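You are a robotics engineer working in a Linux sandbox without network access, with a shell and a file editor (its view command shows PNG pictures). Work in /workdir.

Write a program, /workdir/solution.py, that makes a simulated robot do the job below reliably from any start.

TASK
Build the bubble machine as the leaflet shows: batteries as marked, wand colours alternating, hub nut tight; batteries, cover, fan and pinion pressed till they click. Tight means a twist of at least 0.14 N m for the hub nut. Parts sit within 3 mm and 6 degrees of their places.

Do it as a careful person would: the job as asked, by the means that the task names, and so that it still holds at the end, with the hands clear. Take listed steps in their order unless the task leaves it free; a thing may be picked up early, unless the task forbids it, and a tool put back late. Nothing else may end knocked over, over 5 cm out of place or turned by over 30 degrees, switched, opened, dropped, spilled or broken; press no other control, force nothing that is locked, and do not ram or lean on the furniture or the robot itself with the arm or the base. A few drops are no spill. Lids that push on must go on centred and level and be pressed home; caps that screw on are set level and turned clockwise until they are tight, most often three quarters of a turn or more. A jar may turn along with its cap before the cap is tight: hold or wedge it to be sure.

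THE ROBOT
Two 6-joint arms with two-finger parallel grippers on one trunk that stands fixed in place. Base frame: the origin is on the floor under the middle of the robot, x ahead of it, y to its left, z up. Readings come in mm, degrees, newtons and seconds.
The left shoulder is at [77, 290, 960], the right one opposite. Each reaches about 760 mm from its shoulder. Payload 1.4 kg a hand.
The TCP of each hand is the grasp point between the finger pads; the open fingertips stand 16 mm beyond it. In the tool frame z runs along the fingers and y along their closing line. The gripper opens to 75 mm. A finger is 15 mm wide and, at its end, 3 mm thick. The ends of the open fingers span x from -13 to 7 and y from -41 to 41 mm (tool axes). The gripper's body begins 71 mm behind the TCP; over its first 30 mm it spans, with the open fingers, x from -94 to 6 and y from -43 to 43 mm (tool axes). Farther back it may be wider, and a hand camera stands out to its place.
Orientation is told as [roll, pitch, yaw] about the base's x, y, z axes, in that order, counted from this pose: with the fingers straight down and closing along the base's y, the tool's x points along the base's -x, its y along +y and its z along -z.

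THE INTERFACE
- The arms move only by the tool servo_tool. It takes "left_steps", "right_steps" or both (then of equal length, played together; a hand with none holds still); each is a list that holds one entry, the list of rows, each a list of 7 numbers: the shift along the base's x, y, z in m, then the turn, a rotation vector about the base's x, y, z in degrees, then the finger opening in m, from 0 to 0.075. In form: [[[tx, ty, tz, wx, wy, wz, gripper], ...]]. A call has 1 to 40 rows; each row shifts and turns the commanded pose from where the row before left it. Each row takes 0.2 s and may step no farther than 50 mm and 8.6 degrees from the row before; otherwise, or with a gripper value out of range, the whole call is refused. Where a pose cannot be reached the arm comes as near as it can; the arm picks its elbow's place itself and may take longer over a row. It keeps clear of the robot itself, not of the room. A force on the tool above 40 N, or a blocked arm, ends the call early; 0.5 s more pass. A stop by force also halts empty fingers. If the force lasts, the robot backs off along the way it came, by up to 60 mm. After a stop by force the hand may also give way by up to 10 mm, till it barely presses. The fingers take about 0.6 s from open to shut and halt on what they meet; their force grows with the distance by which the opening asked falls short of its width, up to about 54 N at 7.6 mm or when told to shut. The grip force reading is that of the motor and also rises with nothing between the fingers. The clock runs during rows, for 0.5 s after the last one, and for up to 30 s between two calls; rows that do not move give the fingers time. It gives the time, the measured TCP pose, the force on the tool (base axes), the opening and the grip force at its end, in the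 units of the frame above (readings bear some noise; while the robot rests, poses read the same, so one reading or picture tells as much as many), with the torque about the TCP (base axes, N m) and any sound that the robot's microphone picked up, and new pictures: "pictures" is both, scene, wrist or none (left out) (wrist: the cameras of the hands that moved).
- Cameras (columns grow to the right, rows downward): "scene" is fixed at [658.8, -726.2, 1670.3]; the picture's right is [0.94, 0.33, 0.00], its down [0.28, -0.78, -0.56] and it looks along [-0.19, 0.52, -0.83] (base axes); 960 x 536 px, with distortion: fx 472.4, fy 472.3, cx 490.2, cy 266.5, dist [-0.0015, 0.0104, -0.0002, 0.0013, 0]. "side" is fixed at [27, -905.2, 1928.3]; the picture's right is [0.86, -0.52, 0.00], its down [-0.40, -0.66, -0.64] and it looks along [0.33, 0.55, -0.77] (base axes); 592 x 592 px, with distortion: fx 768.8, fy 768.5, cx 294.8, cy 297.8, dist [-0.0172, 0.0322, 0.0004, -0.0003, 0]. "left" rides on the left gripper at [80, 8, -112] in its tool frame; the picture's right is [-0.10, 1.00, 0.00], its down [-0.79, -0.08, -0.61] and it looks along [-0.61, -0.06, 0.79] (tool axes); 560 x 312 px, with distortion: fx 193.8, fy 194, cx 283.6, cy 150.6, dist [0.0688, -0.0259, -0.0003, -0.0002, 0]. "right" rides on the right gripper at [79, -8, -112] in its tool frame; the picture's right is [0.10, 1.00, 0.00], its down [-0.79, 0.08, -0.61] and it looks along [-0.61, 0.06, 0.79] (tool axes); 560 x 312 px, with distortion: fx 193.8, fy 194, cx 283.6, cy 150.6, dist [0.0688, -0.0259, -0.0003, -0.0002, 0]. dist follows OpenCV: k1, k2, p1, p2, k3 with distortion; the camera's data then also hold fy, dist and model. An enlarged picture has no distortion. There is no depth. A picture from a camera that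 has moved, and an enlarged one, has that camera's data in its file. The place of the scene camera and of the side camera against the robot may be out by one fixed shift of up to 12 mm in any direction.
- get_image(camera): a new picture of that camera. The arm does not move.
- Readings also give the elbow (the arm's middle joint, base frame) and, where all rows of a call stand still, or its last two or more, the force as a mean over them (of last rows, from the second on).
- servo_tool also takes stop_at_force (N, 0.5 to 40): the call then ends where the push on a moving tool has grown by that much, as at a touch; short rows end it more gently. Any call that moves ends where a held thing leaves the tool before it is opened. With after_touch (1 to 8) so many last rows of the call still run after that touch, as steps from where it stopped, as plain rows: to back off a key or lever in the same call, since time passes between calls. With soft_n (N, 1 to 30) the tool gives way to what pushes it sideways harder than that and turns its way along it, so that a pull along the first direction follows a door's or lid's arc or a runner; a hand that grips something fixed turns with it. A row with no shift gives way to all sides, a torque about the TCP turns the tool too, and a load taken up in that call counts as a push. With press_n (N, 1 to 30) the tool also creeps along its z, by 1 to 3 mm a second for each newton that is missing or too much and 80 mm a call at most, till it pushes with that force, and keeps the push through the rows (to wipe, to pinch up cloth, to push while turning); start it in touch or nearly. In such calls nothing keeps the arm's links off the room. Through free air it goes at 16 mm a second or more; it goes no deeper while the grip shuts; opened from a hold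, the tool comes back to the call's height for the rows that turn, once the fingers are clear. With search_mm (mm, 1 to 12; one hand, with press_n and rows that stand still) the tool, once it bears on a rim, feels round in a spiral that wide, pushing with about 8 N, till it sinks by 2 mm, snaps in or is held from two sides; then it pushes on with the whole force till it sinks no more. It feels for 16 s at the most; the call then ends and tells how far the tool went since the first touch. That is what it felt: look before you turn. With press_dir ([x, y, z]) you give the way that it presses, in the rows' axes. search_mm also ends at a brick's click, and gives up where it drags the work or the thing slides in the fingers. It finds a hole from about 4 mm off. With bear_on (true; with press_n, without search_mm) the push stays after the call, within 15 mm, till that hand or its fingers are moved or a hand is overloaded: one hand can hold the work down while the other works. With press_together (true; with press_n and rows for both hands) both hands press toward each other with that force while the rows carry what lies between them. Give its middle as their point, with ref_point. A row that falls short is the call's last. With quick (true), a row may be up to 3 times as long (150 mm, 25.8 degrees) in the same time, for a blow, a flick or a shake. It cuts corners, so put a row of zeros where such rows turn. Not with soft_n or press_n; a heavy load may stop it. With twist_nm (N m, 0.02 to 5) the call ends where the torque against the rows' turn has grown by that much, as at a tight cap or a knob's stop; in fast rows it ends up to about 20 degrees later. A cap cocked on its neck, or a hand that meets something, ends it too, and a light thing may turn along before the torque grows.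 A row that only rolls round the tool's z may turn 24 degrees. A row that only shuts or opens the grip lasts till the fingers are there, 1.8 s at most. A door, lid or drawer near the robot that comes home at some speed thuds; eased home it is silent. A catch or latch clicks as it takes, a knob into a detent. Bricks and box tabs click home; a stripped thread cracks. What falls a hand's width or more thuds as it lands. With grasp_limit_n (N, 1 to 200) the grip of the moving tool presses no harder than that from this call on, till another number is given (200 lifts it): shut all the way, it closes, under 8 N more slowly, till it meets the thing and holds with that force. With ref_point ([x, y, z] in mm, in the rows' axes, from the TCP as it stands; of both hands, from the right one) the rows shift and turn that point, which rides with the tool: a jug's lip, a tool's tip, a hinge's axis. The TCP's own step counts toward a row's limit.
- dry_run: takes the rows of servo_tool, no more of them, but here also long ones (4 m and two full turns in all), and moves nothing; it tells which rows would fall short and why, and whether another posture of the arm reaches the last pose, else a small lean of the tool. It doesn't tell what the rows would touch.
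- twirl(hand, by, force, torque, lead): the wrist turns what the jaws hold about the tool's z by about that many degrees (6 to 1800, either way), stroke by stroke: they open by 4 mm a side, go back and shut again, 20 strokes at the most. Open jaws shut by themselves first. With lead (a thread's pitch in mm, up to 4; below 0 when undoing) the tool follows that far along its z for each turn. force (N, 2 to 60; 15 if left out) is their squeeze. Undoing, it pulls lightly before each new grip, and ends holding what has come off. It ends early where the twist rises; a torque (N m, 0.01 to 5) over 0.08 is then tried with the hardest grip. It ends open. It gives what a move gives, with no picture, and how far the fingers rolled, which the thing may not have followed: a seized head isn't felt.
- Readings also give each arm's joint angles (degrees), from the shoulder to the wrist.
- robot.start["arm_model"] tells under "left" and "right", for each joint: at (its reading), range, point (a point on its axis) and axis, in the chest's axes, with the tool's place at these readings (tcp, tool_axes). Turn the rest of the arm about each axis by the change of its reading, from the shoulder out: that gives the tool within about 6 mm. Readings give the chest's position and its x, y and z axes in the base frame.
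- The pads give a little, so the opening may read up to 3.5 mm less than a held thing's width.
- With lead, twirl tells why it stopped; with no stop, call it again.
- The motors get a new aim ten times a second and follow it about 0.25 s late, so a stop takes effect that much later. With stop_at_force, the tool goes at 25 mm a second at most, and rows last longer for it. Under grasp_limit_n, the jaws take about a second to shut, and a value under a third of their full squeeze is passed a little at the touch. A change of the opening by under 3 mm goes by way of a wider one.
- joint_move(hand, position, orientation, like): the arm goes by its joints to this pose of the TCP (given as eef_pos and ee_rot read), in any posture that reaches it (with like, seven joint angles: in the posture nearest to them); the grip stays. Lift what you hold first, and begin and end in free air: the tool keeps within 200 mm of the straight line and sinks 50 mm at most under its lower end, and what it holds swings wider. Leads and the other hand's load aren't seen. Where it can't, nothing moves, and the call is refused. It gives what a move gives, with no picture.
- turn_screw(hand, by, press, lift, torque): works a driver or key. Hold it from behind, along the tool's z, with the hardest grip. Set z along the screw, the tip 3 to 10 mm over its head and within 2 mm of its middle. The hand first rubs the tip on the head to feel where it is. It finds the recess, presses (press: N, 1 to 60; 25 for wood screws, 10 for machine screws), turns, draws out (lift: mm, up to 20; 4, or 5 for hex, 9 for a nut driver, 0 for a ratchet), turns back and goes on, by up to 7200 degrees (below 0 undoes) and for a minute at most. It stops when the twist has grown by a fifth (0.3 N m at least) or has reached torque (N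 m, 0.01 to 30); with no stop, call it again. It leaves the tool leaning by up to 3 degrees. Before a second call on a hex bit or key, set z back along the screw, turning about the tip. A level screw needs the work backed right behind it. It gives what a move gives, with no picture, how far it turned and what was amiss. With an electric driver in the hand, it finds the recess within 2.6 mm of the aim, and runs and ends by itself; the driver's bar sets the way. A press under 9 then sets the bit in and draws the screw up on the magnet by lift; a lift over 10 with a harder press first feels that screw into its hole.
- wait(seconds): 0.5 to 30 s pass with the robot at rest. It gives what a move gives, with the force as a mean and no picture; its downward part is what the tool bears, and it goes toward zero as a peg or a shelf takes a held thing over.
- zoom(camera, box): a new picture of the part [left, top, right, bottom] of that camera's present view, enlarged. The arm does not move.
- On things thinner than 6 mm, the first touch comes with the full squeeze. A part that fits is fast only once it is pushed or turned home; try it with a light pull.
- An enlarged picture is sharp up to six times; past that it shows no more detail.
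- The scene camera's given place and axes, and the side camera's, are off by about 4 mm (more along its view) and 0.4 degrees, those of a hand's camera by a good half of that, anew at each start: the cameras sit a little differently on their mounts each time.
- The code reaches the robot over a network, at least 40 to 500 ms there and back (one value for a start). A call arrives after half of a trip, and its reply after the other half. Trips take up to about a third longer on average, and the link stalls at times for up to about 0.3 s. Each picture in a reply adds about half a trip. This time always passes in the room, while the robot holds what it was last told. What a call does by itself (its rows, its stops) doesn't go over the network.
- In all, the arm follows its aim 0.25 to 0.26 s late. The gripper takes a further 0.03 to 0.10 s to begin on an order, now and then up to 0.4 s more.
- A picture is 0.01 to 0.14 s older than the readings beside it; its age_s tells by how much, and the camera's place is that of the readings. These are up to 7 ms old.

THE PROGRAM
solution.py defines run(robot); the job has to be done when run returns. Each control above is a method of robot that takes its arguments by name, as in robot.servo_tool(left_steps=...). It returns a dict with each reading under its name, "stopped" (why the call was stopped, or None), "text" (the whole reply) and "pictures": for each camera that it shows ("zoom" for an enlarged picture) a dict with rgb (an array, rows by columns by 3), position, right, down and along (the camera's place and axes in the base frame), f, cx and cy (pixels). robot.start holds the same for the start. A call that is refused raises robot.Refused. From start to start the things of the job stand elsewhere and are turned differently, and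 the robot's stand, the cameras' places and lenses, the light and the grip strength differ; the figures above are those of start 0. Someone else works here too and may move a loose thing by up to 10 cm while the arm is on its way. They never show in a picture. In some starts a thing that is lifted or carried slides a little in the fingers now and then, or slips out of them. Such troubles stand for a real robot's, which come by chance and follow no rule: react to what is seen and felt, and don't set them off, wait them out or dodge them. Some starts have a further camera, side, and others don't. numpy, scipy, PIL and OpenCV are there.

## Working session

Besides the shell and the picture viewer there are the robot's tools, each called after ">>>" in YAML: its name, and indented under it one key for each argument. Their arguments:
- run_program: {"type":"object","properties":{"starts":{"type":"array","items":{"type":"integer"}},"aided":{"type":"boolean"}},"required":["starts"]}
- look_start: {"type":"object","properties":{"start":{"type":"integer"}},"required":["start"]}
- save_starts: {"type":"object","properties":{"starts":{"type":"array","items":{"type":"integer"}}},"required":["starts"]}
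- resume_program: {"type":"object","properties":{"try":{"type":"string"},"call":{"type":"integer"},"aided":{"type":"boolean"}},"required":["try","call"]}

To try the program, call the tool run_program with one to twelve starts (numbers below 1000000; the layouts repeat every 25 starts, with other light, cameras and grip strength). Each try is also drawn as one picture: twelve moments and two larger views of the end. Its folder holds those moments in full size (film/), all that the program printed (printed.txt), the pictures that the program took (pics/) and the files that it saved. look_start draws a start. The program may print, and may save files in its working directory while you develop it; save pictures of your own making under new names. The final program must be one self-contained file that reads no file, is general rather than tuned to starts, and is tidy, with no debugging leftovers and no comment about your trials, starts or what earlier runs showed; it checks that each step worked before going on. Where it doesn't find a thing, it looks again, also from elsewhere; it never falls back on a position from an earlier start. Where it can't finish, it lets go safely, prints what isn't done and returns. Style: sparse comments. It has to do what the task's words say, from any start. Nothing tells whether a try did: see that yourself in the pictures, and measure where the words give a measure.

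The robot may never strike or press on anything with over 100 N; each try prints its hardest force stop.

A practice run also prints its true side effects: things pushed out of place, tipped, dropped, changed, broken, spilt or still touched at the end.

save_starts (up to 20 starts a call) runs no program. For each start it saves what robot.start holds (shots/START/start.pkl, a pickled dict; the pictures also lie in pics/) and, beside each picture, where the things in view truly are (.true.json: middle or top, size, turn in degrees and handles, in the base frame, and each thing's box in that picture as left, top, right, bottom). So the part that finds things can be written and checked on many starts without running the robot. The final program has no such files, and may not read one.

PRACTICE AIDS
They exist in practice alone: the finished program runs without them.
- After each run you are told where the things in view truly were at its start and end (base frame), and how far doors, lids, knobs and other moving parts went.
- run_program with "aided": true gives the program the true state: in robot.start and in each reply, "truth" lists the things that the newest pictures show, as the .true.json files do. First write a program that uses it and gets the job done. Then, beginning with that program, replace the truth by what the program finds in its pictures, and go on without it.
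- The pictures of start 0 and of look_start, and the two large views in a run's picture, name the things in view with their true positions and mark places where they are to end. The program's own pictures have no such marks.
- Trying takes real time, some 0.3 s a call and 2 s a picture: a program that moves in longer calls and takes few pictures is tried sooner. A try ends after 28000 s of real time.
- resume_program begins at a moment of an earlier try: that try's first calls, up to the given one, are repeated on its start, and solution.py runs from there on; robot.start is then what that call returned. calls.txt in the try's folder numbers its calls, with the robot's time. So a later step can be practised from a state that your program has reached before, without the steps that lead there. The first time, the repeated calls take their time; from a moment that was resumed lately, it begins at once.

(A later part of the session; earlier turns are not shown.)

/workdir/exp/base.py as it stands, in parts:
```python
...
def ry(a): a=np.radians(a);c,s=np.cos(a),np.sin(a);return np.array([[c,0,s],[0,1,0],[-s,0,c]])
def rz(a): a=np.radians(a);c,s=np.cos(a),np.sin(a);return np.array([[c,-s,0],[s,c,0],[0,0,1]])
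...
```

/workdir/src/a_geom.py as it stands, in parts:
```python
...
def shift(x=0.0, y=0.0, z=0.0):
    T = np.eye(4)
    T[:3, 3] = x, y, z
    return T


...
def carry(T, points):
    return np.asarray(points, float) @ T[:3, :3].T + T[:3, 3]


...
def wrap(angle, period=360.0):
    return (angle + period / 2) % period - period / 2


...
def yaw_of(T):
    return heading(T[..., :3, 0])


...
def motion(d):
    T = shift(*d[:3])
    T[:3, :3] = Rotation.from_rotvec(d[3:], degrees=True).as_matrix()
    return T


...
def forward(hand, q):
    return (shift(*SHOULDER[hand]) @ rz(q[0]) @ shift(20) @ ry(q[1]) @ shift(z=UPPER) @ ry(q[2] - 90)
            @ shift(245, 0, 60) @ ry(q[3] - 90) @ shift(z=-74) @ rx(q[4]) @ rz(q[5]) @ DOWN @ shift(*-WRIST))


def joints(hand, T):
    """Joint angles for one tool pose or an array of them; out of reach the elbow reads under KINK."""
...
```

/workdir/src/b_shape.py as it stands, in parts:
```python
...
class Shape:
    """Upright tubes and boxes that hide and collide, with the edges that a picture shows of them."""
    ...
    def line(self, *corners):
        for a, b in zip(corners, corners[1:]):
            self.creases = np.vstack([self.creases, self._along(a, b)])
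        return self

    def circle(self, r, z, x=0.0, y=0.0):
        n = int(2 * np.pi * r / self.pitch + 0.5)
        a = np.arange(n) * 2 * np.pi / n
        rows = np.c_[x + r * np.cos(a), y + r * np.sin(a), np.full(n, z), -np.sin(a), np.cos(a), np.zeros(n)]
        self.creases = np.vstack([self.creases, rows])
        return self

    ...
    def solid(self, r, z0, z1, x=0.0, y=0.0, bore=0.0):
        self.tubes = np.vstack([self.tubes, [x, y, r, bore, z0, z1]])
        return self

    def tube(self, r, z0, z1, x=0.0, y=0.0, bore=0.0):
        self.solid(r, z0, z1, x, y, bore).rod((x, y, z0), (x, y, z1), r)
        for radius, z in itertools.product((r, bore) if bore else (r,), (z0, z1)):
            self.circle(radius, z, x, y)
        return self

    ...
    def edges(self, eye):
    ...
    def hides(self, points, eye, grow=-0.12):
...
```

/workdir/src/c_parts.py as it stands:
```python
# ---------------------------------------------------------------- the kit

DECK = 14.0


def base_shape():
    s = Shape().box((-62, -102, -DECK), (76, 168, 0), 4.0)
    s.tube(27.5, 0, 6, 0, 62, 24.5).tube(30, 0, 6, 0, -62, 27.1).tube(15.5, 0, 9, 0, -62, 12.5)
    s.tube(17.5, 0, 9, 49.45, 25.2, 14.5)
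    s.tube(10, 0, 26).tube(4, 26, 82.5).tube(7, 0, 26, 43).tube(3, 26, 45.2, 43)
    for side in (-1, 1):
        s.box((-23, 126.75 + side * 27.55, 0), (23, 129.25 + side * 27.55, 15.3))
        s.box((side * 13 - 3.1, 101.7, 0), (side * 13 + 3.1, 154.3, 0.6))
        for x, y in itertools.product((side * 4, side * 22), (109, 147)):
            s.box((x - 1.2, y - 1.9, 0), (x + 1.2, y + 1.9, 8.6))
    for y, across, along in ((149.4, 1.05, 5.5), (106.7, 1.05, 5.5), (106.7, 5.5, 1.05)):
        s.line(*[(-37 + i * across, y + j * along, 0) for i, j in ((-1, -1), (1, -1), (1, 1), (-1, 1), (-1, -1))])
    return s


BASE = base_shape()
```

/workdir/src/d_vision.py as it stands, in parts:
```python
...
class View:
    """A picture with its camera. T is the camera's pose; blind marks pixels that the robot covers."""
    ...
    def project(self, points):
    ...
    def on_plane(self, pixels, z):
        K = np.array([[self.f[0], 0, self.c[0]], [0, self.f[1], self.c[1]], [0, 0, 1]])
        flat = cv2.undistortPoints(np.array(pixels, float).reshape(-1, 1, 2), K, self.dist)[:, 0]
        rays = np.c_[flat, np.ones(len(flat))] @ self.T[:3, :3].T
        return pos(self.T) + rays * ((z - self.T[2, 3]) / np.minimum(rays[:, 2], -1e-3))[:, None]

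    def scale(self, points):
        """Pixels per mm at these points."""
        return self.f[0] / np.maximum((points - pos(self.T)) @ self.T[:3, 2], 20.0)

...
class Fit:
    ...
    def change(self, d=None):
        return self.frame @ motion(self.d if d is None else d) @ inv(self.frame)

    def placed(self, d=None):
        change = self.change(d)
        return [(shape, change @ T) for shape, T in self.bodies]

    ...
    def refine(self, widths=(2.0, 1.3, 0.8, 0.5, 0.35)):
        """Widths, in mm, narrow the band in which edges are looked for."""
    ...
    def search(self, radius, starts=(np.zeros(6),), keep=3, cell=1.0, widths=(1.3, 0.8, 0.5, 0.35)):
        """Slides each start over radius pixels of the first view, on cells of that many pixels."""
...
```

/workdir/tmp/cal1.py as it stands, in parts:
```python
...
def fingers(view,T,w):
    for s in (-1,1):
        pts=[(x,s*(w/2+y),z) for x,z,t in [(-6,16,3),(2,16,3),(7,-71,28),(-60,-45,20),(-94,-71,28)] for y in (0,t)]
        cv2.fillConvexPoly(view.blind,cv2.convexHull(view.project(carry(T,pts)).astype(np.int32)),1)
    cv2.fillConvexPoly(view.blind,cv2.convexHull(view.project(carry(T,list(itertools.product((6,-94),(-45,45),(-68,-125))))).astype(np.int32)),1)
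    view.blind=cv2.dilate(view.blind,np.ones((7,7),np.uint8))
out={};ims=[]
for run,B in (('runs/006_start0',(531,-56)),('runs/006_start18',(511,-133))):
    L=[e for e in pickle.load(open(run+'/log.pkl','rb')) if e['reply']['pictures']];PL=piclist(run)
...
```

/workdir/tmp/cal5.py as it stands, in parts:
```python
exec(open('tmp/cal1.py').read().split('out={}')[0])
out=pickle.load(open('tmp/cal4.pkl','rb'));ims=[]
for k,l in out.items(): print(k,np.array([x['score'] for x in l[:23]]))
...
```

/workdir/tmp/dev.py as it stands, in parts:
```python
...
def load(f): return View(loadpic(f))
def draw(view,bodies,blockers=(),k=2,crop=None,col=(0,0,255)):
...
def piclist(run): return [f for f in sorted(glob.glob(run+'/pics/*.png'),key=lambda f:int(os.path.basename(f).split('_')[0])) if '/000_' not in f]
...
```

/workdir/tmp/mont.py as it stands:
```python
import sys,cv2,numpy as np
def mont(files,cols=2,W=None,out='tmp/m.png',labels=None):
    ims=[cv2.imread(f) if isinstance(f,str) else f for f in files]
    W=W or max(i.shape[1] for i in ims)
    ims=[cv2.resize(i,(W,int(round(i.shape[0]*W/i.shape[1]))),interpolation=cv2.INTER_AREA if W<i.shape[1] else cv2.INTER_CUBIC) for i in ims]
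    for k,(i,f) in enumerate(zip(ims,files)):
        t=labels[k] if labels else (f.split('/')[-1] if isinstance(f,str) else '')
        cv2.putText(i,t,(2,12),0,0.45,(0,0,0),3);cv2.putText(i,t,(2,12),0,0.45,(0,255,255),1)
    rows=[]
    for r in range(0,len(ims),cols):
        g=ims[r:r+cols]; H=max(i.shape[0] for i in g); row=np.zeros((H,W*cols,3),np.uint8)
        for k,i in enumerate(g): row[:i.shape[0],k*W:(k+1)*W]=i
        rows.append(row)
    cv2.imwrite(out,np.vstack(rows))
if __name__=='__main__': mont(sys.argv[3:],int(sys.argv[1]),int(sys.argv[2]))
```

View /workdir/tmp/m.png

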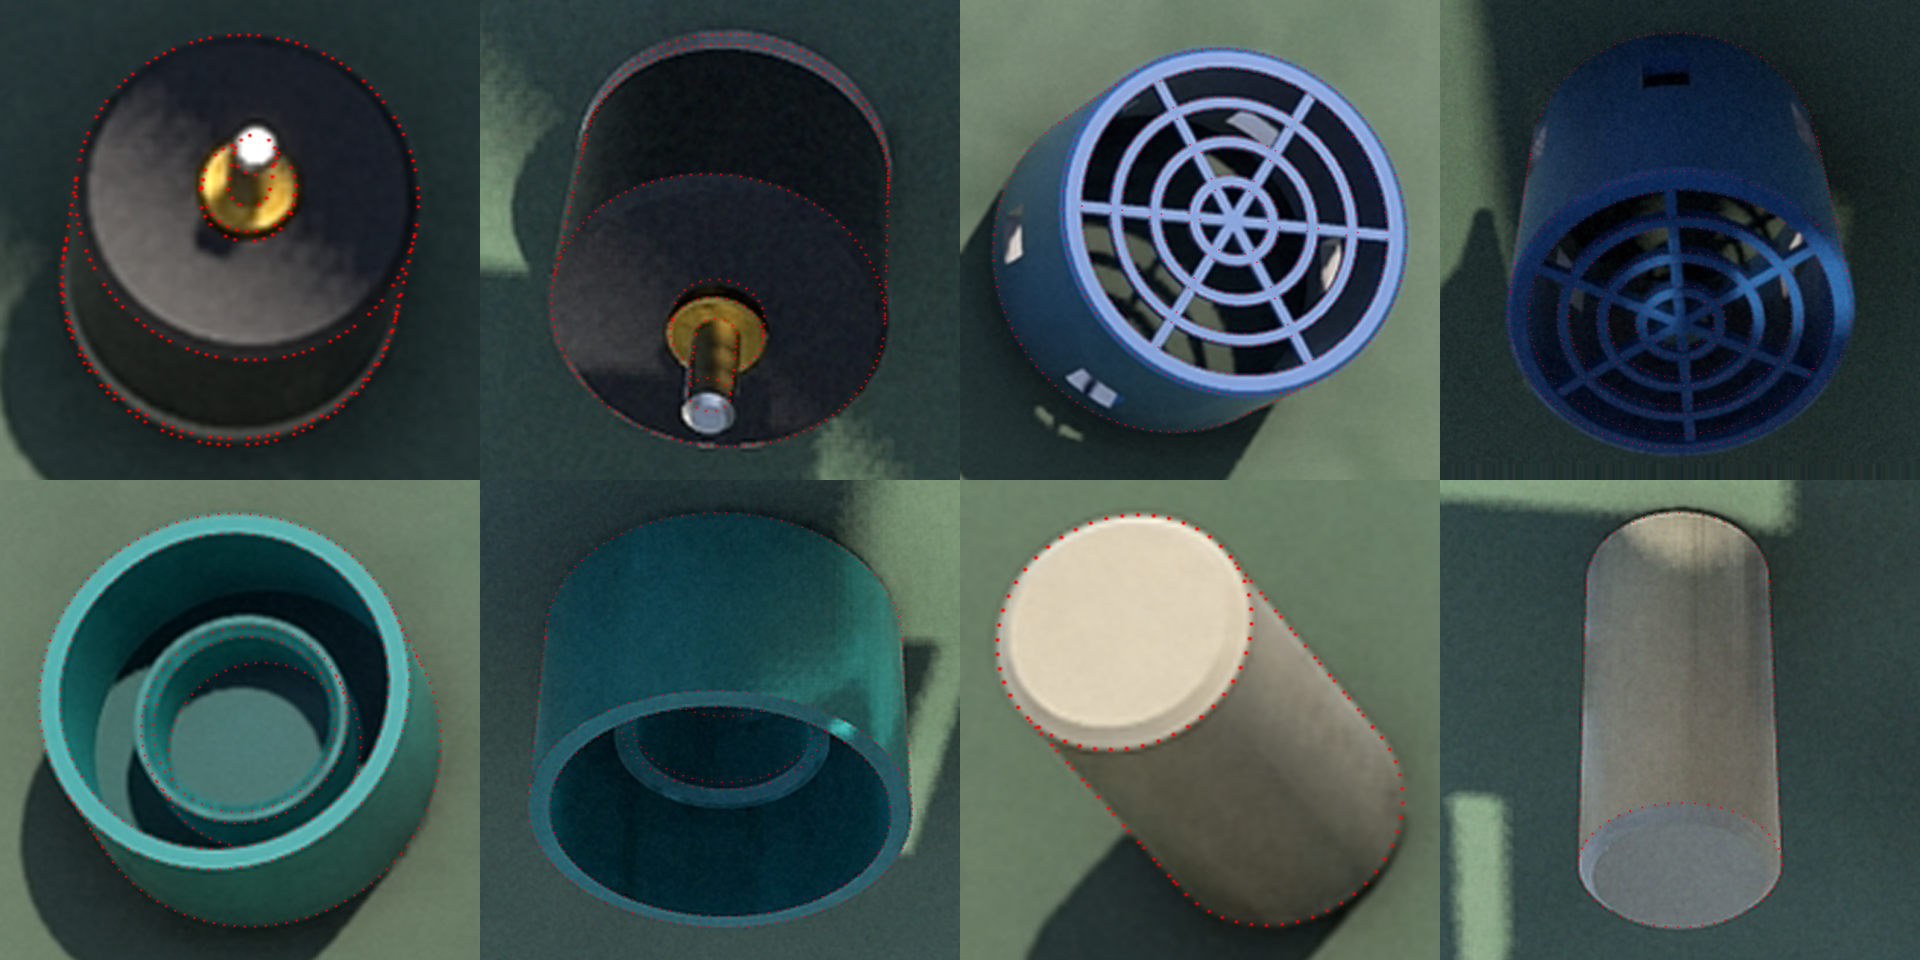

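```bash
cd /workdir; cat >> src/c_parts.py <<'E'


def motor_shape(r, body):
    s = Shape(0.8).tube(r, 1, body - 1).solid(r - 1, 0, body).circle(r - 1, body).circle(r, 3)
    return s.tube(4, body, body + 2).tube(2, body + 2, body + 11.4).circle(1.4, body + 12)


def gear_shape(tip, teeth, hub, height, bore):
    s = Shape(0.8).solid(tip - 1.8, 0, 6).tube(hub, 6, height, bore=bore)
    for k in range(teeth):
        s.line(*carry(rz(k * 360 / teeth), [(tip - 2.2, -1.1, 6), (tip, -0.5, 6), (tip, 0.5, 6), (tip - 2.2, 1.1, 6)]))
    return s


def duct_shape():
    s = Shape().tube(26.5, 1, 48).solid(25.5, 0, 50).circle(25.7, 50).circle(23.3, 50)
    for r in (6, 12, 18):
        s.circle(r - 0.9, 50).circle(r + 0.9, 50)
    return s


def wand_shape():
    s = Shape(0.8).box((-6, -6, 0), (6, 6, 16)).box((6, -2.5, 0), (26.2, 2.5, 14)).solid(15.3, 0, 3, 40.5, 0, 11.8)
    return s.circle(11.8, 0, 40.5).circle(11.8, 3, 40.5).circle(15.3, 3, 40.5)


def hub_shape():
    s = Shape().tube(38, 0, 10)
    half = [(37.8, 3.2), (27.5, 3.2), (27.5, 6.7), (14.5, 6.7)]
    for k in range(6):
        s.line(*carry(rz(60 * k), [(x, y, 10) for x, y in half] + [(x, -y, 10) for x, y in half[::-1]]))
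        s.line(*carry(rz(60 * k), [(4.4, -2.55, 10), (4.4, 2.55, 10)]))
    return s


SHAPES = {
    "battery": Shape(0.8).tube(7, -24.5, 23.5).circle(7, 9).tube(2.4, 24, 25),
    "cover": Shape().box((-32.3, -26.9, 0), (32.3, 26.9, 23), 3.0),
    "gear motor": motor_shape(14, 24),
    "fan motor": motor_shape(12, 22),
    "pinion": gear_shape(9.3, 15, 6.5, 16, 0),
    "fan": Shape().tube(22, 0, 12, bore=20).solid(20, 0, 10).circle(5, 14),
    "wick holder": Shape().tube(24, 1, 30, bore=21.3).solid(23, 0, 2).tube(13.5, 2, 14, bore=11.6),
    "fan duct": duct_shape(),
    "large gear": gear_shape(25.5, 49, 10, 26, 4.3),
    "small gear": gear_shape(16.5, 30, 7.5, 18, 3.3),
    "foam wick": Shape(0.8).tube(11, 1.5, 44.5).solid(9.5, 0, 46).circle(9.5, 46),
    "wand hub": hub_shape(),
    "yellow bubble wand": wand_shape(),
    "pink bubble wand": wand_shape(),
    "nut": Shape().tube(25, 0, 2).solid(14, 2, 18.9).circle(13.5, 19),
}


def finger_shape():
    s = Shape(0.6)
    corners = [(7, 17.17, -36), (7, 9.58, -18), (7, 6.97, -11.65), (6.5, 2.55, 15), (6, 0.1, 16), (-4.3, 0, 16),
               (-16.9, 0, 2), (-50, 1.95, -36.8)]
    for side in (-1, 1):
        s.line(*[(x, side * (37.5 + y), z) for x, y, z in corners])
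    return s


FINGERS = finger_shape()
E
cat >> tmp/dev.py <<'E'
def truthpose(t):
    T=shift(*t['centre'][:2],t['foot_top_z'][0])@rz(t['yaw'])
    if t['name']=='battery': return T@shift(z=7)@ry(90)
    if 'bubble' in t['name']: return T@shift(-25)
    return T
def truth(n): return [(t['name'],truthpose(t)) for t in json.load(open(glob.glob(f'/workdir/shots/{n}/pics/*scene.true.json')[0]))['things']]
E
cat > tmp/cal6.py <<'E'
exec(open('tmp/cal1.py').read().split('out={}')[0])
out=pickle.load(open('tmp/cal4.pkl','rb'))
M={('0','left'):[0.6,0.28,-0.08,0.13,-0.03,-0.15],('0','right'):[4.24,0.86,-3.14,0.22,0.09,0.12],('18','left'):[1.12,1.46,3.81,0.26,0.1,0.01],('18','right'):[-2.05,2.1,1.09,0.23,-0.03,-0.22]}
ims=[]
for n in ('0','18'):
    W=[(SHAPES[k],T) for k,T in truth(n) if 'gear'!=k[-4:]];print(len(W))
    v=load(f'shots/{n}/pics/000_scene.png') if os.path.exists(f'shots/{n}/pics/000_scene.png') else load(glob.glob(f'shots/{n}/pics/*scene.png')[0])
    F=Fit([v],W,v.T,[8,8,8,.4,.4,.4]).search(8,widths=(3,2,1.5));v.T=inv(F.change())@v.T
    B0=out['runs/006_start'+n,'left'][0]['B'];B=shift(*B0,754)
    F=Fit([v],[(BASE,B)],B,[30,30,.1,0,0,.1]).search(20,widths=(3,2,1.5));B=F.placed()[0][1];print(n,pos(B),F.score)
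    for it in range(3):
        G=[]
        for h in HANDS:
            for i,x in enumerate(out['runs/006_start'+n,h][:23]):
                if it<2 and i%3: continue
                v=load(x['f']);fingers(v,x['T'],x['w']);v.T=B@inv(shift(*B0,754))@x['camt']
                F=Fit([v],W+[(BASE,B)],B,[5,5,5,1,1,1]).refine((4,3,2,1.3,.8,.5));v.T=inv(F.change())@v.T;x['camw']=v.T;x['sw']=F.score
                F1=Fit([v],W,B,[5,5,5,.3,.3,.3],[(BASE,B)]).refine((2,1.3,.8,.5));v.T=inv(F1.change())@v.T
                F2=Fit([v],[(BASE,B)],B,[5,5,5,.05,.05,1]).refine((2,1.3,.8,.5));G.append(F2.d)
                x['Tw']=x['camw']@motion(np.array(M[n,h]))@inv(x['cam'])@x['T']
                if it==2 and i==5: v.T=x['camw'];ims.append(draw(v,W+[(BASE,B)]))
        g=np.median(G,0);g[3:5]=0;B=B@motion(g);print(it,g,pos(B),yaw_of(B))
pickle.dump(out,open('tmp/cal6.pkl','wb'));mont(ims,2,900)
E
time python3 tmp/cal6.py
cat > tmp/cal7.py <<'E'
exec(open('tmp/dev.py').read())
from scipy.optimize import least_squares
out=pickle.load(open('tmp/cal6.pkl','rb'))
for (run,h),l in out.items():
    l=l[:23]
    for mode in (0,1,2):
        sig=np.r_[[1e-4 if mode==0 else 1]*3,4,4,4,20,20,20,1e-4,[1e-4 if mode<2 else .3]*4,1e-4,[1e-4 if mode<2 else 5]*3]
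        def res(p): return np.array([gap(shift(*p[6:9])@forward(h,x['q']+p[:6]+p[9:15]*x['tau'])@shift(*p[15:18]),x['Tw']) for x in l])
        s=least_squares(lambda p:np.r_[(res(p*sig)/[.5,.5,.5,.15,.15,.15]).ravel(),p],np.zeros(18),loss='soft_l1');p=s.x*sig;r=res(p)
        print(run[-7:],h,mode,'med',np.median(abs(r),0),'off',p[:6],'shift',p[6:9],*(('c',p[10:14],p[15:]) if mode==2 else ()))
E
python3 tmp/cal7.py
```

```text
14
0 [509.08 -74.33 753.99] 0.4613638587106154
0 [ 1.1  -2.66  2.81  0.    0.   -0.1 ] [510.19 -76.99 756.8 ] -0.08730259153816458
1 [-0.29 -2.45  1.5   0.    0.    0.11] [509.89 -79.43 758.3 ] 0.020900850510315684
2 [-0.38 -0.67  0.08  0.    0.   -0.01] [509.51 -80.1  758.38] 0.008124706565784923
14
18 [ 511.02 -125.86  754.  ] 0.4622550144968339
0 [-0.54 -3.06  2.85  0.    0.   -0.03] [ 510.49 -128.93  756.84] -0.035595171647106905
1 [-0.11 -0.47  0.65  0.    0.   -0.07] [ 510.37 -129.4   757.49] -0.1012324064203881
2 [-0.06 -0.25  0.97  0.    0.    0.01] [ 510.31 -129.65  758.46] -0.09231966664593319
_start0 left 0 med [0.95 0.85 1.08 0.21 0.28 0.2 ] off [-0.   -0.    0.   -0.34  0.1  -1.7 ] shift [-2.78 -0.3  -1.09]
_start0 left 1 med [0.89 0.64 1.1  0.22 0.25 0.2 ] off [-0.09 -0.38  0.52 -0.5   0.12 -1.62] shift [-1.22 -0.19 -1.45]
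_start0 left 2 med [0.54 0.84 0.54 0.25 0.21 0.2 ] off [-0.05 -0.61  1.74 -0.5   0.09 -1.64] shift [-3.13  0.29 -3.  ] c [ 0.02 -0.28  0.74  0.28] [-1.73  1.15  0.33]
_start0 right 0 med [0.77 0.75 0.69 0.24 0.16 0.15] off [-0.   -0.    0.   -0.21 -0.52  2.9 ] shift [-1.76  2.81  0.13]
_start0 right 1 med [0.58 0.55 0.6  0.24 0.18 0.16] off [-0.38 -0.05  0.49 -0.63 -0.43  3.27] shift [-2.19  5.38  1.92]
_start0 right 2 med [0.55 0.54 0.6  0.23 0.14 0.13] off [-0.25 -0.32 -0.29 -0.74 -0.41  3.15] shift [-1.78  3.68  0.96] c [0.01 0.13 0.46 0.65] [-0.83  0.59  0.09]
start18 left 0 med [0.56 1.43 1.06 0.2  0.26 0.17] off [-0.    0.    0.    0.42  1.33  5.13] shift [-0.22  0.49 -1.7 ]
start18 left 1 med [0.73 1.37 1.18 0.21 0.2  0.17] off [-0.43  0.85  0.58 -1.02  1.45  5.54] shift [-0.74  4.51  6.82]
start18 left 2 med [0.99 1.43 1.12 0.19 0.21 0.18] off [-0.63  2.56  2.23 -2.57  1.44  5.71] shift [-0.71  9.48 13.8 ] c [-0.07 -0.25  0.73  0.09] [-1.05 -2.73 -0.82]
start18 right 0 med [0.58 1.12 1.28 0.31 0.19 0.18] off [-0.    0.   -0.   -5.58  0.15 -2.49] shift [-24.31   0.53   1.63]
start18 right 1 med [0.4  1.1  1.18 0.15 0.18 0.18] off [-0.91  0.18 -0.5  -5.23  0.39 -1.61] shift [-26.2    6.43   0.61]
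start18 right 2 med [0.41 0.62 1.06 0.12 0.13 0.15] off [-0.97 -1.27  0.39 -4.84  0.41 -1.57] shift [-26.33   7.12  -2.63] c [ 0.07 -0.12  0.37  0.66] [-2.04 -1.72  1.14]
real	0m35.591s
user	0m35.492s
sys	0m0.128s
```

```bash
cd /workdir; cat > tmp/cal8.py <<'E'
exec(open('tmp/dev.py').read())
out=pickle.load(open('tmp/cal6.pkl','rb'))
for (run,h),l in out.items():
    l=l[22:37];v0=load(l[0]['f']);v0.T=l[0]['camw'];g0=cv2.cvtColor(v0.rgb,cv2.COLOR_RGB2GRAY)
    exec(open('tmp/cal1.py').read().split('out={}')[0].split('\n',1)[1])
    n=run.split('start')[1];B=shift(*{'0':(509.5,-80.1,758.3),'18':(510.3,-129.7,758.4)}[n]);W=[(SHAPES[k],T) for k,T in truth(n) if 'gear'!=k[-4:]]+[(BASE,B)]
    rows=[];E=None
    for x in l:
        v=load(x['f']);fingers(v,x['T'],x['w']);v.T=l[0]['camw']@inv(l[0]['cam'])@x['cam']
        F=Fit([v],W,B,[9,9,9,2,2,2]).refine((2,1.3,.8,.8,.8));Tt=inv(F.change())@v.T@inv(l[0]['camw'])@l[0]['Tw']
        Tt=shift(24 if (n,h)==('18','right') else 0)@Tt
        if E is None: E=joints(h,Tt)-x['q']
        g=gap(forward(h,x['q']+E),Tt);Rz=rz(-x['q'][0])[:3,:3]
        rows.append(np.r_[x['q']-l[0]['q'],Rz@g[:3]][[0,1,2,3,4,6,7,8]])
    print(run,h);print(np.array(rows).T[[0,4,5,6,7]])
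E
python3 tmp/cal8.py
```

```text
runs/006_start0 left
[[ 0.    0.05  0.31  0.43  0.32  0.14 -0.03  0.09  0.09 -0.   -0.04 -0.12 -0.09 -0.09 -0.14]
 [ 0.    0.01 -0.17 -0.25 -0.25 -0.22 -0.22 -0.32 -0.22 -0.22 -0.22 -0.19 -0.3  -0.3  -0.29]
 [ 0.    0.03  0.    0.23  0.08 -0.01 -0.14 -0.25 -0.25 -0.18  0.1  -0.22  0.17 -0.02  0.05]
 [-0.   -0.69 -2.71 -2.66 -1.73 -0.37 -0.17 -0.89 -1.22 -0.54 -0.21 -0.02 -0.29 -0.38 -0.05]
 [-0.   -0.34 -0.3  -0.48 -0.2  -0.13 -0.16 -0.11 -0.32 -0.32 -0.59 -0.71 -0.37 -0.73 -0.62]]
runs/006_start0 right
[[ 0.    0.27  0.6   0.92  0.85  0.7   0.44  0.24  0.07  0.09  0.28  0.19  0.2   0.2   0.15]
 [ 0.    0.1   0.09  0.1   0.09  0.11  0.16  0.24  0.3   0.29  0.26  0.26  0.25  0.29  0.27]
 [ 0.   -0.3  -0.09 -0.04 -0.11 -0.07 -0.19 -0.32 -0.1  -0.15 -0.06  0.03  0.06  0.28 -0.21]
 [ 0.   -0.09 -0.16  0.36  0.95  2.03  2.72  2.6   2.47  2.25  0.83  1.56  1.38  1.31  1.62]
 [-0.    0.08 -0.15 -0.   -0.07 -0.15 -0.25  0.05 -0.08 -0.18 -0.7  -0.32 -0.23 -0.28 -0.47]]
runs/006_start18 left
[[ 0.    0.11  0.24  0.32  0.18  0.03 -0.05 -0.05  0.13 -0.03 -0.17 -0.16 -0.21 -0.2  -0.18]
 [ 0.   -0.12 -0.2  -0.24 -0.23 -0.21 -0.26 -0.21 -0.26 -0.23 -0.22 -0.26 -0.2  -0.22 -0.25]
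 [-0.   -0.22 -0.3   0.41  0.34  0.23 -0.1   0.05 -0.16  0.03  0.    0.07  0.36  0.52  0.36]
 [ 0.   -0.78 -1.87 -2.72 -1.63 -0.29  0.06 -0.   -1.65 -0.2  -0.17 -0.26  0.08 -0.   -0.25]
 [ 0.   -0.33 -0.53  0.22  0.37  0.13 -0.36 -0.11 -0.27 -0.09 -0.46  0.04  0.3   0.17  0.2 ]]
runs/006_start18 right
[[ 0.    0.15  0.32  0.85  0.69  0.51  0.05 -0.14 -0.25 -0.23 -0.22 -0.21 -0.15 -0.12 -0.12]
 [ 0.   -0.07 -0.11 -0.07 -0.07 -0.07 -0.11 -0.04 -0.06 -0.06 -0.01 -0.02 -0.11 -0.08 -0.08]
 [ 0.    0.03  0.21  0.23  0.    0.29  0.35  0.11  0.    0.17  0.36  0.3   0.11  0.16  0.34]
 [-0.   -0.91 -1.87 -1.73 -0.49  0.17  0.18  0.15  0.19 -0.02 -0.11 -0.18 -0.45 -0.67 -0.83]
 [-0.    0.15  0.44 -0.03  0.14  0.    0.36  0.16  0.18  0.22  0.42  0.25  0.47  0.36  0.35]]
```

```bash
cd /workdir; sed -i 's/^DECK = 14.0/DECK = 18.0/; s/(-62, -102, -DECK)/(-62, -102, -16)/' src/c_parts.py; cat > tmp/col1.py <<'E'
exec(open('tmp/dev.py').read())
EX={18:[('nut',390,-182,0),('pinion',408,348,0),('cover',552,419,-25),('fan',642,-105,0)],0:[('nut',360,-100,0),('cover',418,86,100),('fan',626,333,0),('pinion',334,364,0)]}
def feat(rgb):
    l=np.log(cv2.GaussianBlur(rgb.astype(np.float32),(0,0),.6)+12);return np.dstack([l[...,1]-(l[...,0]+l[...,2])/2,l[...,2]-l[...,0],l[...,1]])
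panels=[np.full((600,900,3),255,np.uint8) for _ in range(2)]
tabs=[]
for n in range(20):
    st=pickle.load(open(f'shots/{n}/start.pkl','rb'));tr=truth(n)
    for cam in ('scene','side','left','right'):
        v=View(st['pictures'][cam]);f=feat(v.rgb)
        px=np.mgrid[:v.size[1],:v.size[0]][::-1].reshape(2,-1).T;P=v.on_plane(px,740)
        xs=np.array([pos(T) for k,T in tr]);lo,hi=xs.min(0),xs.max(0)
        on=((P[:,:2]>lo[:2])&(P[:,:2]<hi[:2])).all(1)
        if cam in HANDS: on&=px[:,1]<130
        F=f.reshape(-1,3)[on];C=v.rgb.reshape(-1,3)[on]
        tb=F[F[:,0]>.08]
        if len(tb)<2000: continue
        m=np.median(tb,0);tabs.append(np.r_[m,np.percentile(tb[:,0],[5,95]),np.percentile(tb[:,1],[5,95])])
        sel=np.random.rand(len(F))<np.where(np.hypot(F[:,0]-m[0],(F[:,1]-m[1])/3)<.08,.01,.3)
        im=panels[cam in HANDS]
        for x,c in zip(F[sel]-m,C[sel]): cv2.circle(im,(int(450+x[1]*250),int(250-x[0]*350)),1,tuple(int(k) for k in c[::-1]),-1)
tabs=np.array(tabs);print(np.percentile(tabs,[0,10,50,90,100],axis=0))
for im in panels:
    for k in np.arange(-1.5,1.6,.5): cv2.line(im,(int(450+k*250),0),(int(450+k*250),600),(0,0,0),1)
    for k in np.arange(-1,.8,.2): cv2.line(im,(0,int(250-k*350)),(900,int(250-k*350)),(0,0,0),1)
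mont(panels,2,900)
E
python3 tmp/col1.py
```

```text
[[ 0.13 -0.12  4.6   0.1   0.15 -0.65  0.09]
 [ 0.15 -0.03  4.76  0.12  0.18 -0.11  0.21]
 [ 0.17  0.05  4.95  0.14  0.2   0.01  0.3 ]
 [ 0.19  0.16  5.12  0.15  0.27  0.11  0.38]
 [ 0.2   0.26  5.3   0.17  0.46  0.21  0.74]]
```

View /workdir/tmp/m.png

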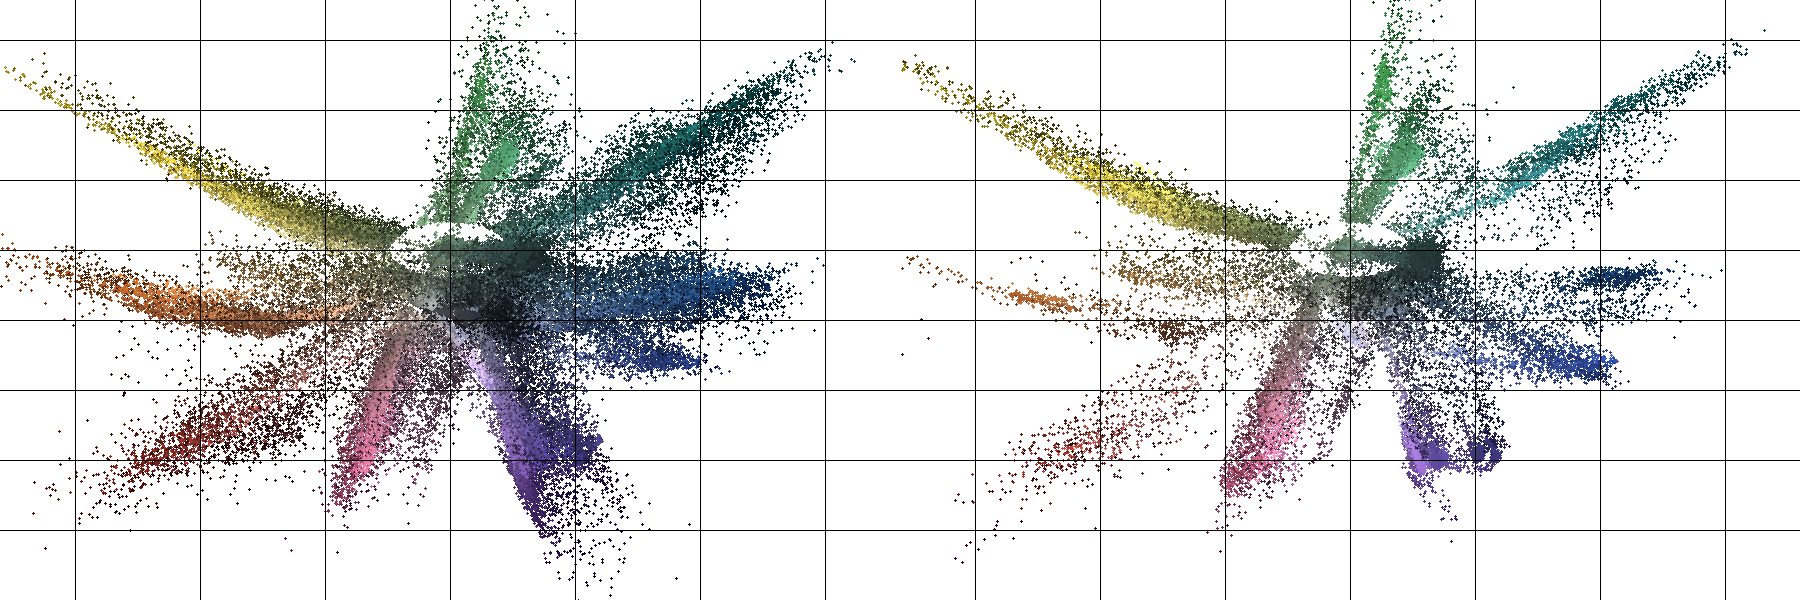

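```bash
cd /workdir; python3 - <<'E'
s=open('src/c_parts.py').read()
a=s.index('SHAPES = {');b=s.index('def finger_shape')
new='''class Kind:
    """A sort of part. It looks the same after a turn of period degrees about its z (0: any turn).

    A grip is (x, z, heading of the hand, width); entry is how far above its seat the part can first touch.
    """

    def __init__(self, name, shape, colours, grips=(), entry=0.0, period=0, rests=(np.eye(4),), clicks=False):
        self.name, self.shape, self.colours, self.grips = name, shape, colours, grips
        self.entry, self.period, self.rests, self.clicks = entry, period, rests, clicks
        self.points = shape.edges(np.array([300.0, 200.0, 100.0]))[0][::3]
        self.middle = (self.points.min(0) + self.points.max(0)) / 2
        self.radius = norm(self.points - self.middle, axis=1).max()

    def yaws(self, rest, step):
        """The headings in which a part that rests so looks different."""
        return np.arange(0, 360 if abs(rest[2, 2]) < 0.99 else max(self.period, 1), step)


def lying(r):
    return shift(z=r) @ ry(90)


def across(width, *heights):
    return [(0, z, 0, width) for z in heights]


STANDS = np.eye(4)
WAND_GRIPS = [(17, 11, 0, 5), (0, 16, 0, 12), (10, 16, 90, 32)]
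PLATE = Kind("base", BASE, ["plain"], period=360, rests=[shift(z=DECK)])
BATTERY = Kind("battery", Shape(0.8).tube(7, -24.5, 23.5).circle(7, 9).tube(2.4, 24, 25), ["navy", "copper", "orange"],
               across(14, 0), 15, rests=[lying(7)], clicks=True)
COVER = Kind("cover", Shape().box((-32.3, -26.9, 0), (32.3, 26.9, 23), 3.0), ["purple"],
             [(0, 14, 0, 54), (0, 14, 90, 65)], 16, 180, clicks=True)
GEAR_MOTOR = Kind("gear motor", motor_shape(14, 24), ["plain"], across(28, 20, 23, 26), 9)
FAN_MOTOR = Kind("fan motor", motor_shape(12, 22), ["plain"], across(24, 19, 21, 24), 9)
PINION = Kind("pinion", gear_shape(9.3, 15, 6.5, 16, 0), ["plain"], across(13, 14, 16, 17.5), 10, clicks=True)
FAN = Kind("fan", Shape().tube(22, 0, 12, bore=20).solid(20, 0, 10).circle(5, 14), ["red"], across(44, 9, 11, 13), 10,
           clicks=True)
CUP = Kind("wick holder", Shape().tube(24, 1, 30, bore=21.3).solid(23, 0, 2).tube(13.5, 2, 14, bore=11.6), ["teal"],
           across(48, 22, 27), 6)
DUCT = Kind("fan duct", duct_shape(), ["blue"], across(53, 38, 45), 38)
LARGE_GEAR = Kind("large gear", gear_shape(25.5, 49, 10, 26, 4.3), ["orange", "copper"], across(20, 18, 22), 58)
SMALL_GEAR = Kind("small gear", gear_shape(16.5, 30, 7.5, 18, 3.3), ["green"], across(15, 15, 17, 19), 20)
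WICK = Kind("foam wick", Shape(0.8).tube(11, 1.5, 44.5).solid(9.5, 0, 46).circle(9.5, 46), ["plain"],
            across(22, 39, 42), 12)
HUB = Kind("wand hub", hub_shape(), ["purple"], [(0, 14, 90, 29)], 32, 60)
PINK = Kind("pink wand", wand_shape(), ["pink"], WAND_GRIPS, 6, 360)
YELLOW = Kind("yellow wand", wand_shape(), ["yellow"], WAND_GRIPS, 6, 360)
NUT = Kind("hub nut", Shape().tube(25, 0, 2).solid(14, 2, 18.9).circle(13.5, 19), ["green"], across(29, 14, 17), 12)
KINDS = [BATTERY, COVER, GEAR_MOTOR, FAN_MOTOR, PINION, FAN, CUP, DUCT, LARGE_GEAR, SMALL_GEAR, WICK, HUB, PINK,
         YELLOW, NUT]


'''
open('src/c_parts.py','w').write(s[:a]+new+s[b:])
E
cat >> tmp/dev.py <<'E'
KN={k.name:k for k in KINDS};KN['yellow bubble wand']=YELLOW;KN['pink bubble wand']=PINK
SHAPES={n:k.shape for n,k in KN.items()}
E
cat > src/e_find.py <<'E'


# ---------------------------------------------------------------- finding parts

# Blueness and greenness, as logarithms of ratios of the colour channels.
COLOURS = {"table": (0.15, 0.17), "plain": (0.05, -0.01), "yellow": (-1.05, 0.4), "orange": (-1.2, 0.02),
           "copper": (-0.7, 0.11), "red": (-1.0, -0.38), "pink": (-0.25, -0.35), "purple": (0.42, -0.4),
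           "navy": (0.9, -0.14), "blue": (1.1, 0.08), "teal": (1.0, 0.46), "green": (0.27, 0.52)}


def colour_shares(rgb):
    """For each named colour, how likely each pixel is to show it."""
    r, g, b = cv2.split(np.log(cv2.GaussianBlur(rgb.astype(np.float32), (0, 0), 0.7) + 12))
    blueness, greenness = b - r, g - (r + b) / 2
    shares = {}
    for name, centre in COLOURS.items():
        spread = np.diag([0.15, 0.04]) ** 2 + (name != "table") * 0.07 * np.outer(centre, centre)
        (uu, uv), (_, vv) = inv(spread).tolist()
        u, v = blueness - centre[0], greenness - centre[1]
        miss = uu * u * u + 2 * uv * u * v + vv * v * v
        shares[name] = (1 + miss / 10) ** -6 / float(np.sqrt(np.linalg.det(spread)))
    total = sum(shares.values())
    return {name: share / total for name, share in shares.items()}


class Thing:
    def __init__(self, kind, T, score=1.0):
        self.kind, self.T, self.score = kind, T, score

    @property
    def body(self):
        return self.kind.shape, self.T

    @property
    def middle(self):
        return carry(self.T, self.kind.middle)


def silhouette(view, thing, grow=0.0):
    """The pixels, as indices into the picture, that a thing covers."""
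    box = view.project(carry(thing.T, thing.kind.points))
    pad = (grow + 6) * view.scale(thing.middle) + 2
    low = np.clip(box.min(0) - pad, 0, view.size).astype(int)
    high = np.clip(box.max(0) + pad, 0, view.size).astype(int)
    mask = np.zeros(view.blind.shape, bool)
    if (high > low).all():
        rows, columns = np.mgrid[low[1]:high[1], low[0]:high[0]]
        back = inv(thing.T)
        behind = carry(back, view.on_plane(np.c_[columns.ravel(), rows.ravel()], TABLE - 30))
        mask[rows, columns] = thing.kind.shape.hides(behind, carry(back, pos(view.T)), grow).reshape(rows.shape)
    return mask


def likeness(view, shares, free, thing):
    """How well a thing's silhouette is filled with its colours and set off from what lies round it."""
    blur = 1 / view.scale(thing.middle)
    inside = silhouette(view, thing) & free
    around = silhouette(view, thing, 5 + 2 * blur) & ~silhouette(view, thing, 2 + blur) & free
    if inside.sum() < 12 or around.sum() < 12:
        return 0.0
    filled = sum(shares[name][inside] for name in thing.kind.colours).mean()
    spilt = sum(shares[name][around] for name in {"plain", *thing.kind.colours}).mean()
    return float(np.sqrt(filled) * (1 - spilt) ** 2)


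def spot(view, kinds, known=(), near=None, toppled=False):
    """The things of these kinds that lie on the table in a view; near is a point and a distance from it."""
    shares = colour_shares(view.rgb)
    free = view.blind == 0
    for thing in known:
        free &= ~silhouette(view, thing, 3.0)
    found = []
    for kind in kinds:
        mask = ((sum(shares[name] for name in kind.colours) > 0.4) & free).astype(np.uint8)
        _, _, stats, centres = cv2.connectedComponentsWithStats(cv2.morphologyEx(mask, cv2.MORPH_CLOSE, np.ones((3, 3))))
        for area, centre in zip(stats[1:, 4], centres[1:]):
            for rest in kind.rests if toppled else kind.rests[:1]:
                middle = carry(rest, kind.middle)
                at = view.on_plane(centre, TABLE + middle[2])[0]
                size = kind.radius * view.scale(at)
                within = norm(at[:2] - near[0][:2]) < near[1] if near else 120 < at[0] < 900 and abs(at[1]) < 850
                if not within or not max(0.2 * size ** 2, 12) < area < 5 * size ** 2:
                    continue
                yaws = kind.yaws(rest, 12)
                sigma = [25, 25, 3, 0.4, 0.4, 1e3 if len(yaws) > 1 else 0]
                cell = max(1.0, size / 22)
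                fit = Fit([view], [(kind.shape, shift(*(at - middle)) @ rest)], shift(*at), sigma,
                          [thing.body for thing in known])
                fit.search(0.6 * size, [np.r_[np.zeros(5), yaw] for yaw in yaws], min(len(yaws), 2), cell,
                           (0.06 * kind.radius, 1.2, 0.6))
                thing = Thing(kind, fit.placed()[0][1])
                thing.score = fit.score * likeness(view, shares, free, thing)
                found.append(thing)
    return distinct(thing for thing in found if thing.score > 0.1)


def distinct(things):
    kept = []
    for thing in sorted(things, key=lambda thing: -thing.score):
        if all(norm((thing.middle - other.middle)[:2]) > 0.5 * (thing.kind.radius + other.kind.radius) for other in kept):
            kept.append(thing)
    return kept
E
cat > tmp/s1.py <<'E'
exec(open('tmp/dev.py').read())
for n in (18,12):
    tr=truth(n);PL=piclist(f'runs/004_start{n}');print([os.path.basename(f) for f in PL]);
    v=load([f for f in PL if 'scene' in f][0]);t=time.time();B=spot(v,[PLATE]);print([(pos(b.T),yaw_of(b.T),b.score) for b in B],time.time()-t)
    al=[]
    for f in PL[2:]:
        v=load(f);al+=spot(v,KINDS,B[:1])
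    print(v.f,time.time()-t)
    for th in distinct(al):
        c=[(norm(pos(T)-pos(th.T)),T) for k,T in tr if KN[k] is th.kind]
        T=min(c,key=lambda c:c[0])[1] if c else np.eye(4)
        print('%-12s %.2f'%(th.kind.name,th.score),pos(th.T)-pos(T),'%.0f'%wrap(yaw_of(th.T)-yaw_of(T),th.kind.period or 1))
E
python3 tmp/s1.py
```

```text
['004_side.png', '005_scene.png', '006_zoom.png', '007_zoom.png', '008_zoom.png', '009_zoom.png', '010_zoom.png', '011_zoom.png', '012_zoom.png', '013_zoom.png', '014_zoom.png', '015_zoom.png', '016_zoom.png', '017_zoom.png', '018_zoom.png', '019_zoom.png', '020_zoom.png', '021_zoom.png', '022_zoom.png', '023_zoom.png', '024_zoom.png', '025_zoom.png', '026_zoom.png', '027_zoom.png', '028_zoom.png']
[(array([ 513.02, -138.46,  760.32]), np.float64(0.4010999798080163), np.float64(0.4070060110320766))] 0.3675191402435303
[3047.9 3047.9] 23.419495344161987
cover        0.78 [542.16 415.18 749.65] -26
wick holder  0.77 [-9.67 -5.55 -2.63] -0
fan          0.77 [ 632.83 -110.35  738.68] 0
wand hub     0.75 [-10.45   0.99   9.16] -0
hub nut      0.71 [ 368.49 -185.72  738.98] 0
pink wand    0.68 [-8.81 -1.52  2.34] -0
yellow wand  0.67 [-6.01 -2.6   6.1 ] -1
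yellow wand  0.66 [-7.99 -2.71  1.85] -1
pink wand    0.66 [-6.57 -1.47  6.5 ] -0
pink wand    0.65 [-7.41 -1.89  4.93] 0
yellow wand  0.63 [-7.43 -0.58  3.93] -0
foam wick    0.58 [-8.35 -2.04  2.3 ] 0
gear motor   0.54 [-9.18 -4.69 -2.42] 0
battery      0.45 [-7.44 -3.11  3.97] -0
fan duct     0.43 [-7.67 -4.49 -1.96] 0
pinion       0.42 [391.5  342.22 739.52] 0
fan motor    0.42 [-7.12 -5.26  1.75] 0
battery      0.30 [-4.83 -2.44  2.45] 0
small gear   0.27 [-6.62 -7.05  5.59] -0
large gear   0.17 [-5.07 -7.52  6.86] -0
yellow wand  0.12 [-8.58 -4.   -1.55] 89
pinion       0.10 [528.09  26.06 740.05] 0
['004_side.png', '005_scene.png', '006_zoom.png', '007_zoom.png', '008_zoom.png', '009_zoom.png', '010_zoom.png', '011_zoom.png', '012_zoom.png', '013_zoom.png', '014_zoom.png', '015_zoom.png', '016_zoom.png', '017_zoom.png', '018_zoom.png', '019_zoom.png', '020_zoom.png', '021_zoom.png', '022_zoom.png', '023_zoom.png', '024_zoom.png', '025_zoom.png', '026_zoom.png', '027_zoom.png', '028_zoom.png', '030_zoom.png', '031_zoom.png']
[] 0.06797599792480469
[2503.9 2503.9] 13.03944182395935
cover        0.81 [387.91 336.26 743.06] -7
wand hub     0.77 [ 5.4  -1.46  8.13] -0
fan          0.76 [559.56 269.83 734.55] -0
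yellow wand  0.68 [7.19 0.86 2.53] 0
pink wand    0.67 [9.25 3.52 8.49] 0
yellow wand  0.65 [7.71 0.64 3.26] -0
hub nut      0.65 [ 484.78 -272.37  737.57] -0
battery      0.62 [ 9.63 -3.29  5.61] -0
foam wick    0.62 [ 7.78 -0.45  1.41] -0
pink wand    0.61 [ 8.44 -0.34  1.35] -0
battery      0.59 [ 8.3  -4.66  4.11] 0
fan duct     0.58 [ 6.31 -2.32 -1.17] 0
pink wand    0.57 [10.    0.76  7.18] 0
gear motor   0.56 [ 6.04 -2.19 -6.69] -0
fan motor    0.50 [ 6.6  -2.81 -4.92] 0
wick holder  0.50 [ 7.05 -2.24 -5.8 ] -0
pinion       0.43 [633.69 295.29 739.62] -0
fan motor    0.32 [   6.48 -157.52   -0.34] 0
small gear   0.29 [ 7.76 -8.77  3.34] -0
large gear   0.26 [  6.62 -11.88   9.65] -0
battery      0.14 [  28.52 -321.17    2.41] -0
```

```bash
cd /workdir; cat > tmp/s2.py <<'E'
exec(open('tmp/dev.py').read())
ims=[]
v=load(piclist('runs/004_start12')[1]);ims+=[v.rgb[:,:,::-1],cv2.cvtColor((colour_shares(v.rgb)['plain']*255).astype(np.uint8),8)]
for n in range(20):
    st=pickle.load(open(f'shots/{n}/start.pkl','rb'));r=[]
    for cam in ('scene','side'):
        v=View(st['pictures'][cam]);B=spot(v,[PLATE]);r.append([(*np.round(pos(b.T)).astype(int).tolist(),round(float(yaw_of(b.T)),1),round(float(b.score),2)) for b in B])
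        if not B and cam=='scene' and len(ims)<8: ims+=[v.rgb[:,:,::-1],cv2.cvtColor((colour_shares(v.rgb)['plain']*255).astype(np.uint8),8)]
    print(n,r)
mont(ims,4,480)
E
python3 tmp/s2.py
```

```text
0 [[(527, -73, 756, -0.2, 0.39)], []]
1 [[(455, -82, 767, 0.3, 0.38)], [(463, -62, 752, 0.4, 0.39)]]
2 [[(501, -80, 755, -0.2, 0.4)], [(502, -87, 758, -0.4, 0.45)]]
3 [[(444, -102, 758, -0.1, 0.41)], []]
4 [[(451, -217, 757, 0.3, 0.41)], []]
5 [[(507, -167, 761, -0.2, 0.4)], [(511, -177, 757, 0.2, 0.42)]]
6 [[(611, -85, 760, 0.2, 0.37)], [(617, -86, 754, 0.1, 0.43)]]
7 [[(528, -92, 756, 0.0, 0.41)], []]
8 [[(514, -57, 771, 0.1, 0.34)], [(500, -76, 755, 0.1, 0.4)]]
9 [[(471, -127, 764, 0.1, 0.34)], [(462, -142, 752, 0.2, 0.41)]]
10 [[(472, -183, 755, 0.5, 0.44)], []]
11 [[(468, -142, 753, 0.3, 0.37)], []]
12 [[(525, -68, 759, 0.2, 0.38)], [(517, -81, 753, 0.0, 0.37)]]
13 [[(494, -92, 754, -0.2, 0.37)], []]
14 [[(439, -141, 756, -0.0, 0.49)], []]
15 [[(520, -72, 757, 0.2, 0.39)], [(519, -68, 755, -0.1, 0.36)]]
16 [[], []]
17 [[], []]
18 [[(514, -134, 757, 0.1, 0.39)], [(500, -135, 753, -0.1, 0.42)]]
19 [[(506, -174, 757, 0.4, 0.39)], [(511, -179, 757, 0.2, 0.41)]]
```

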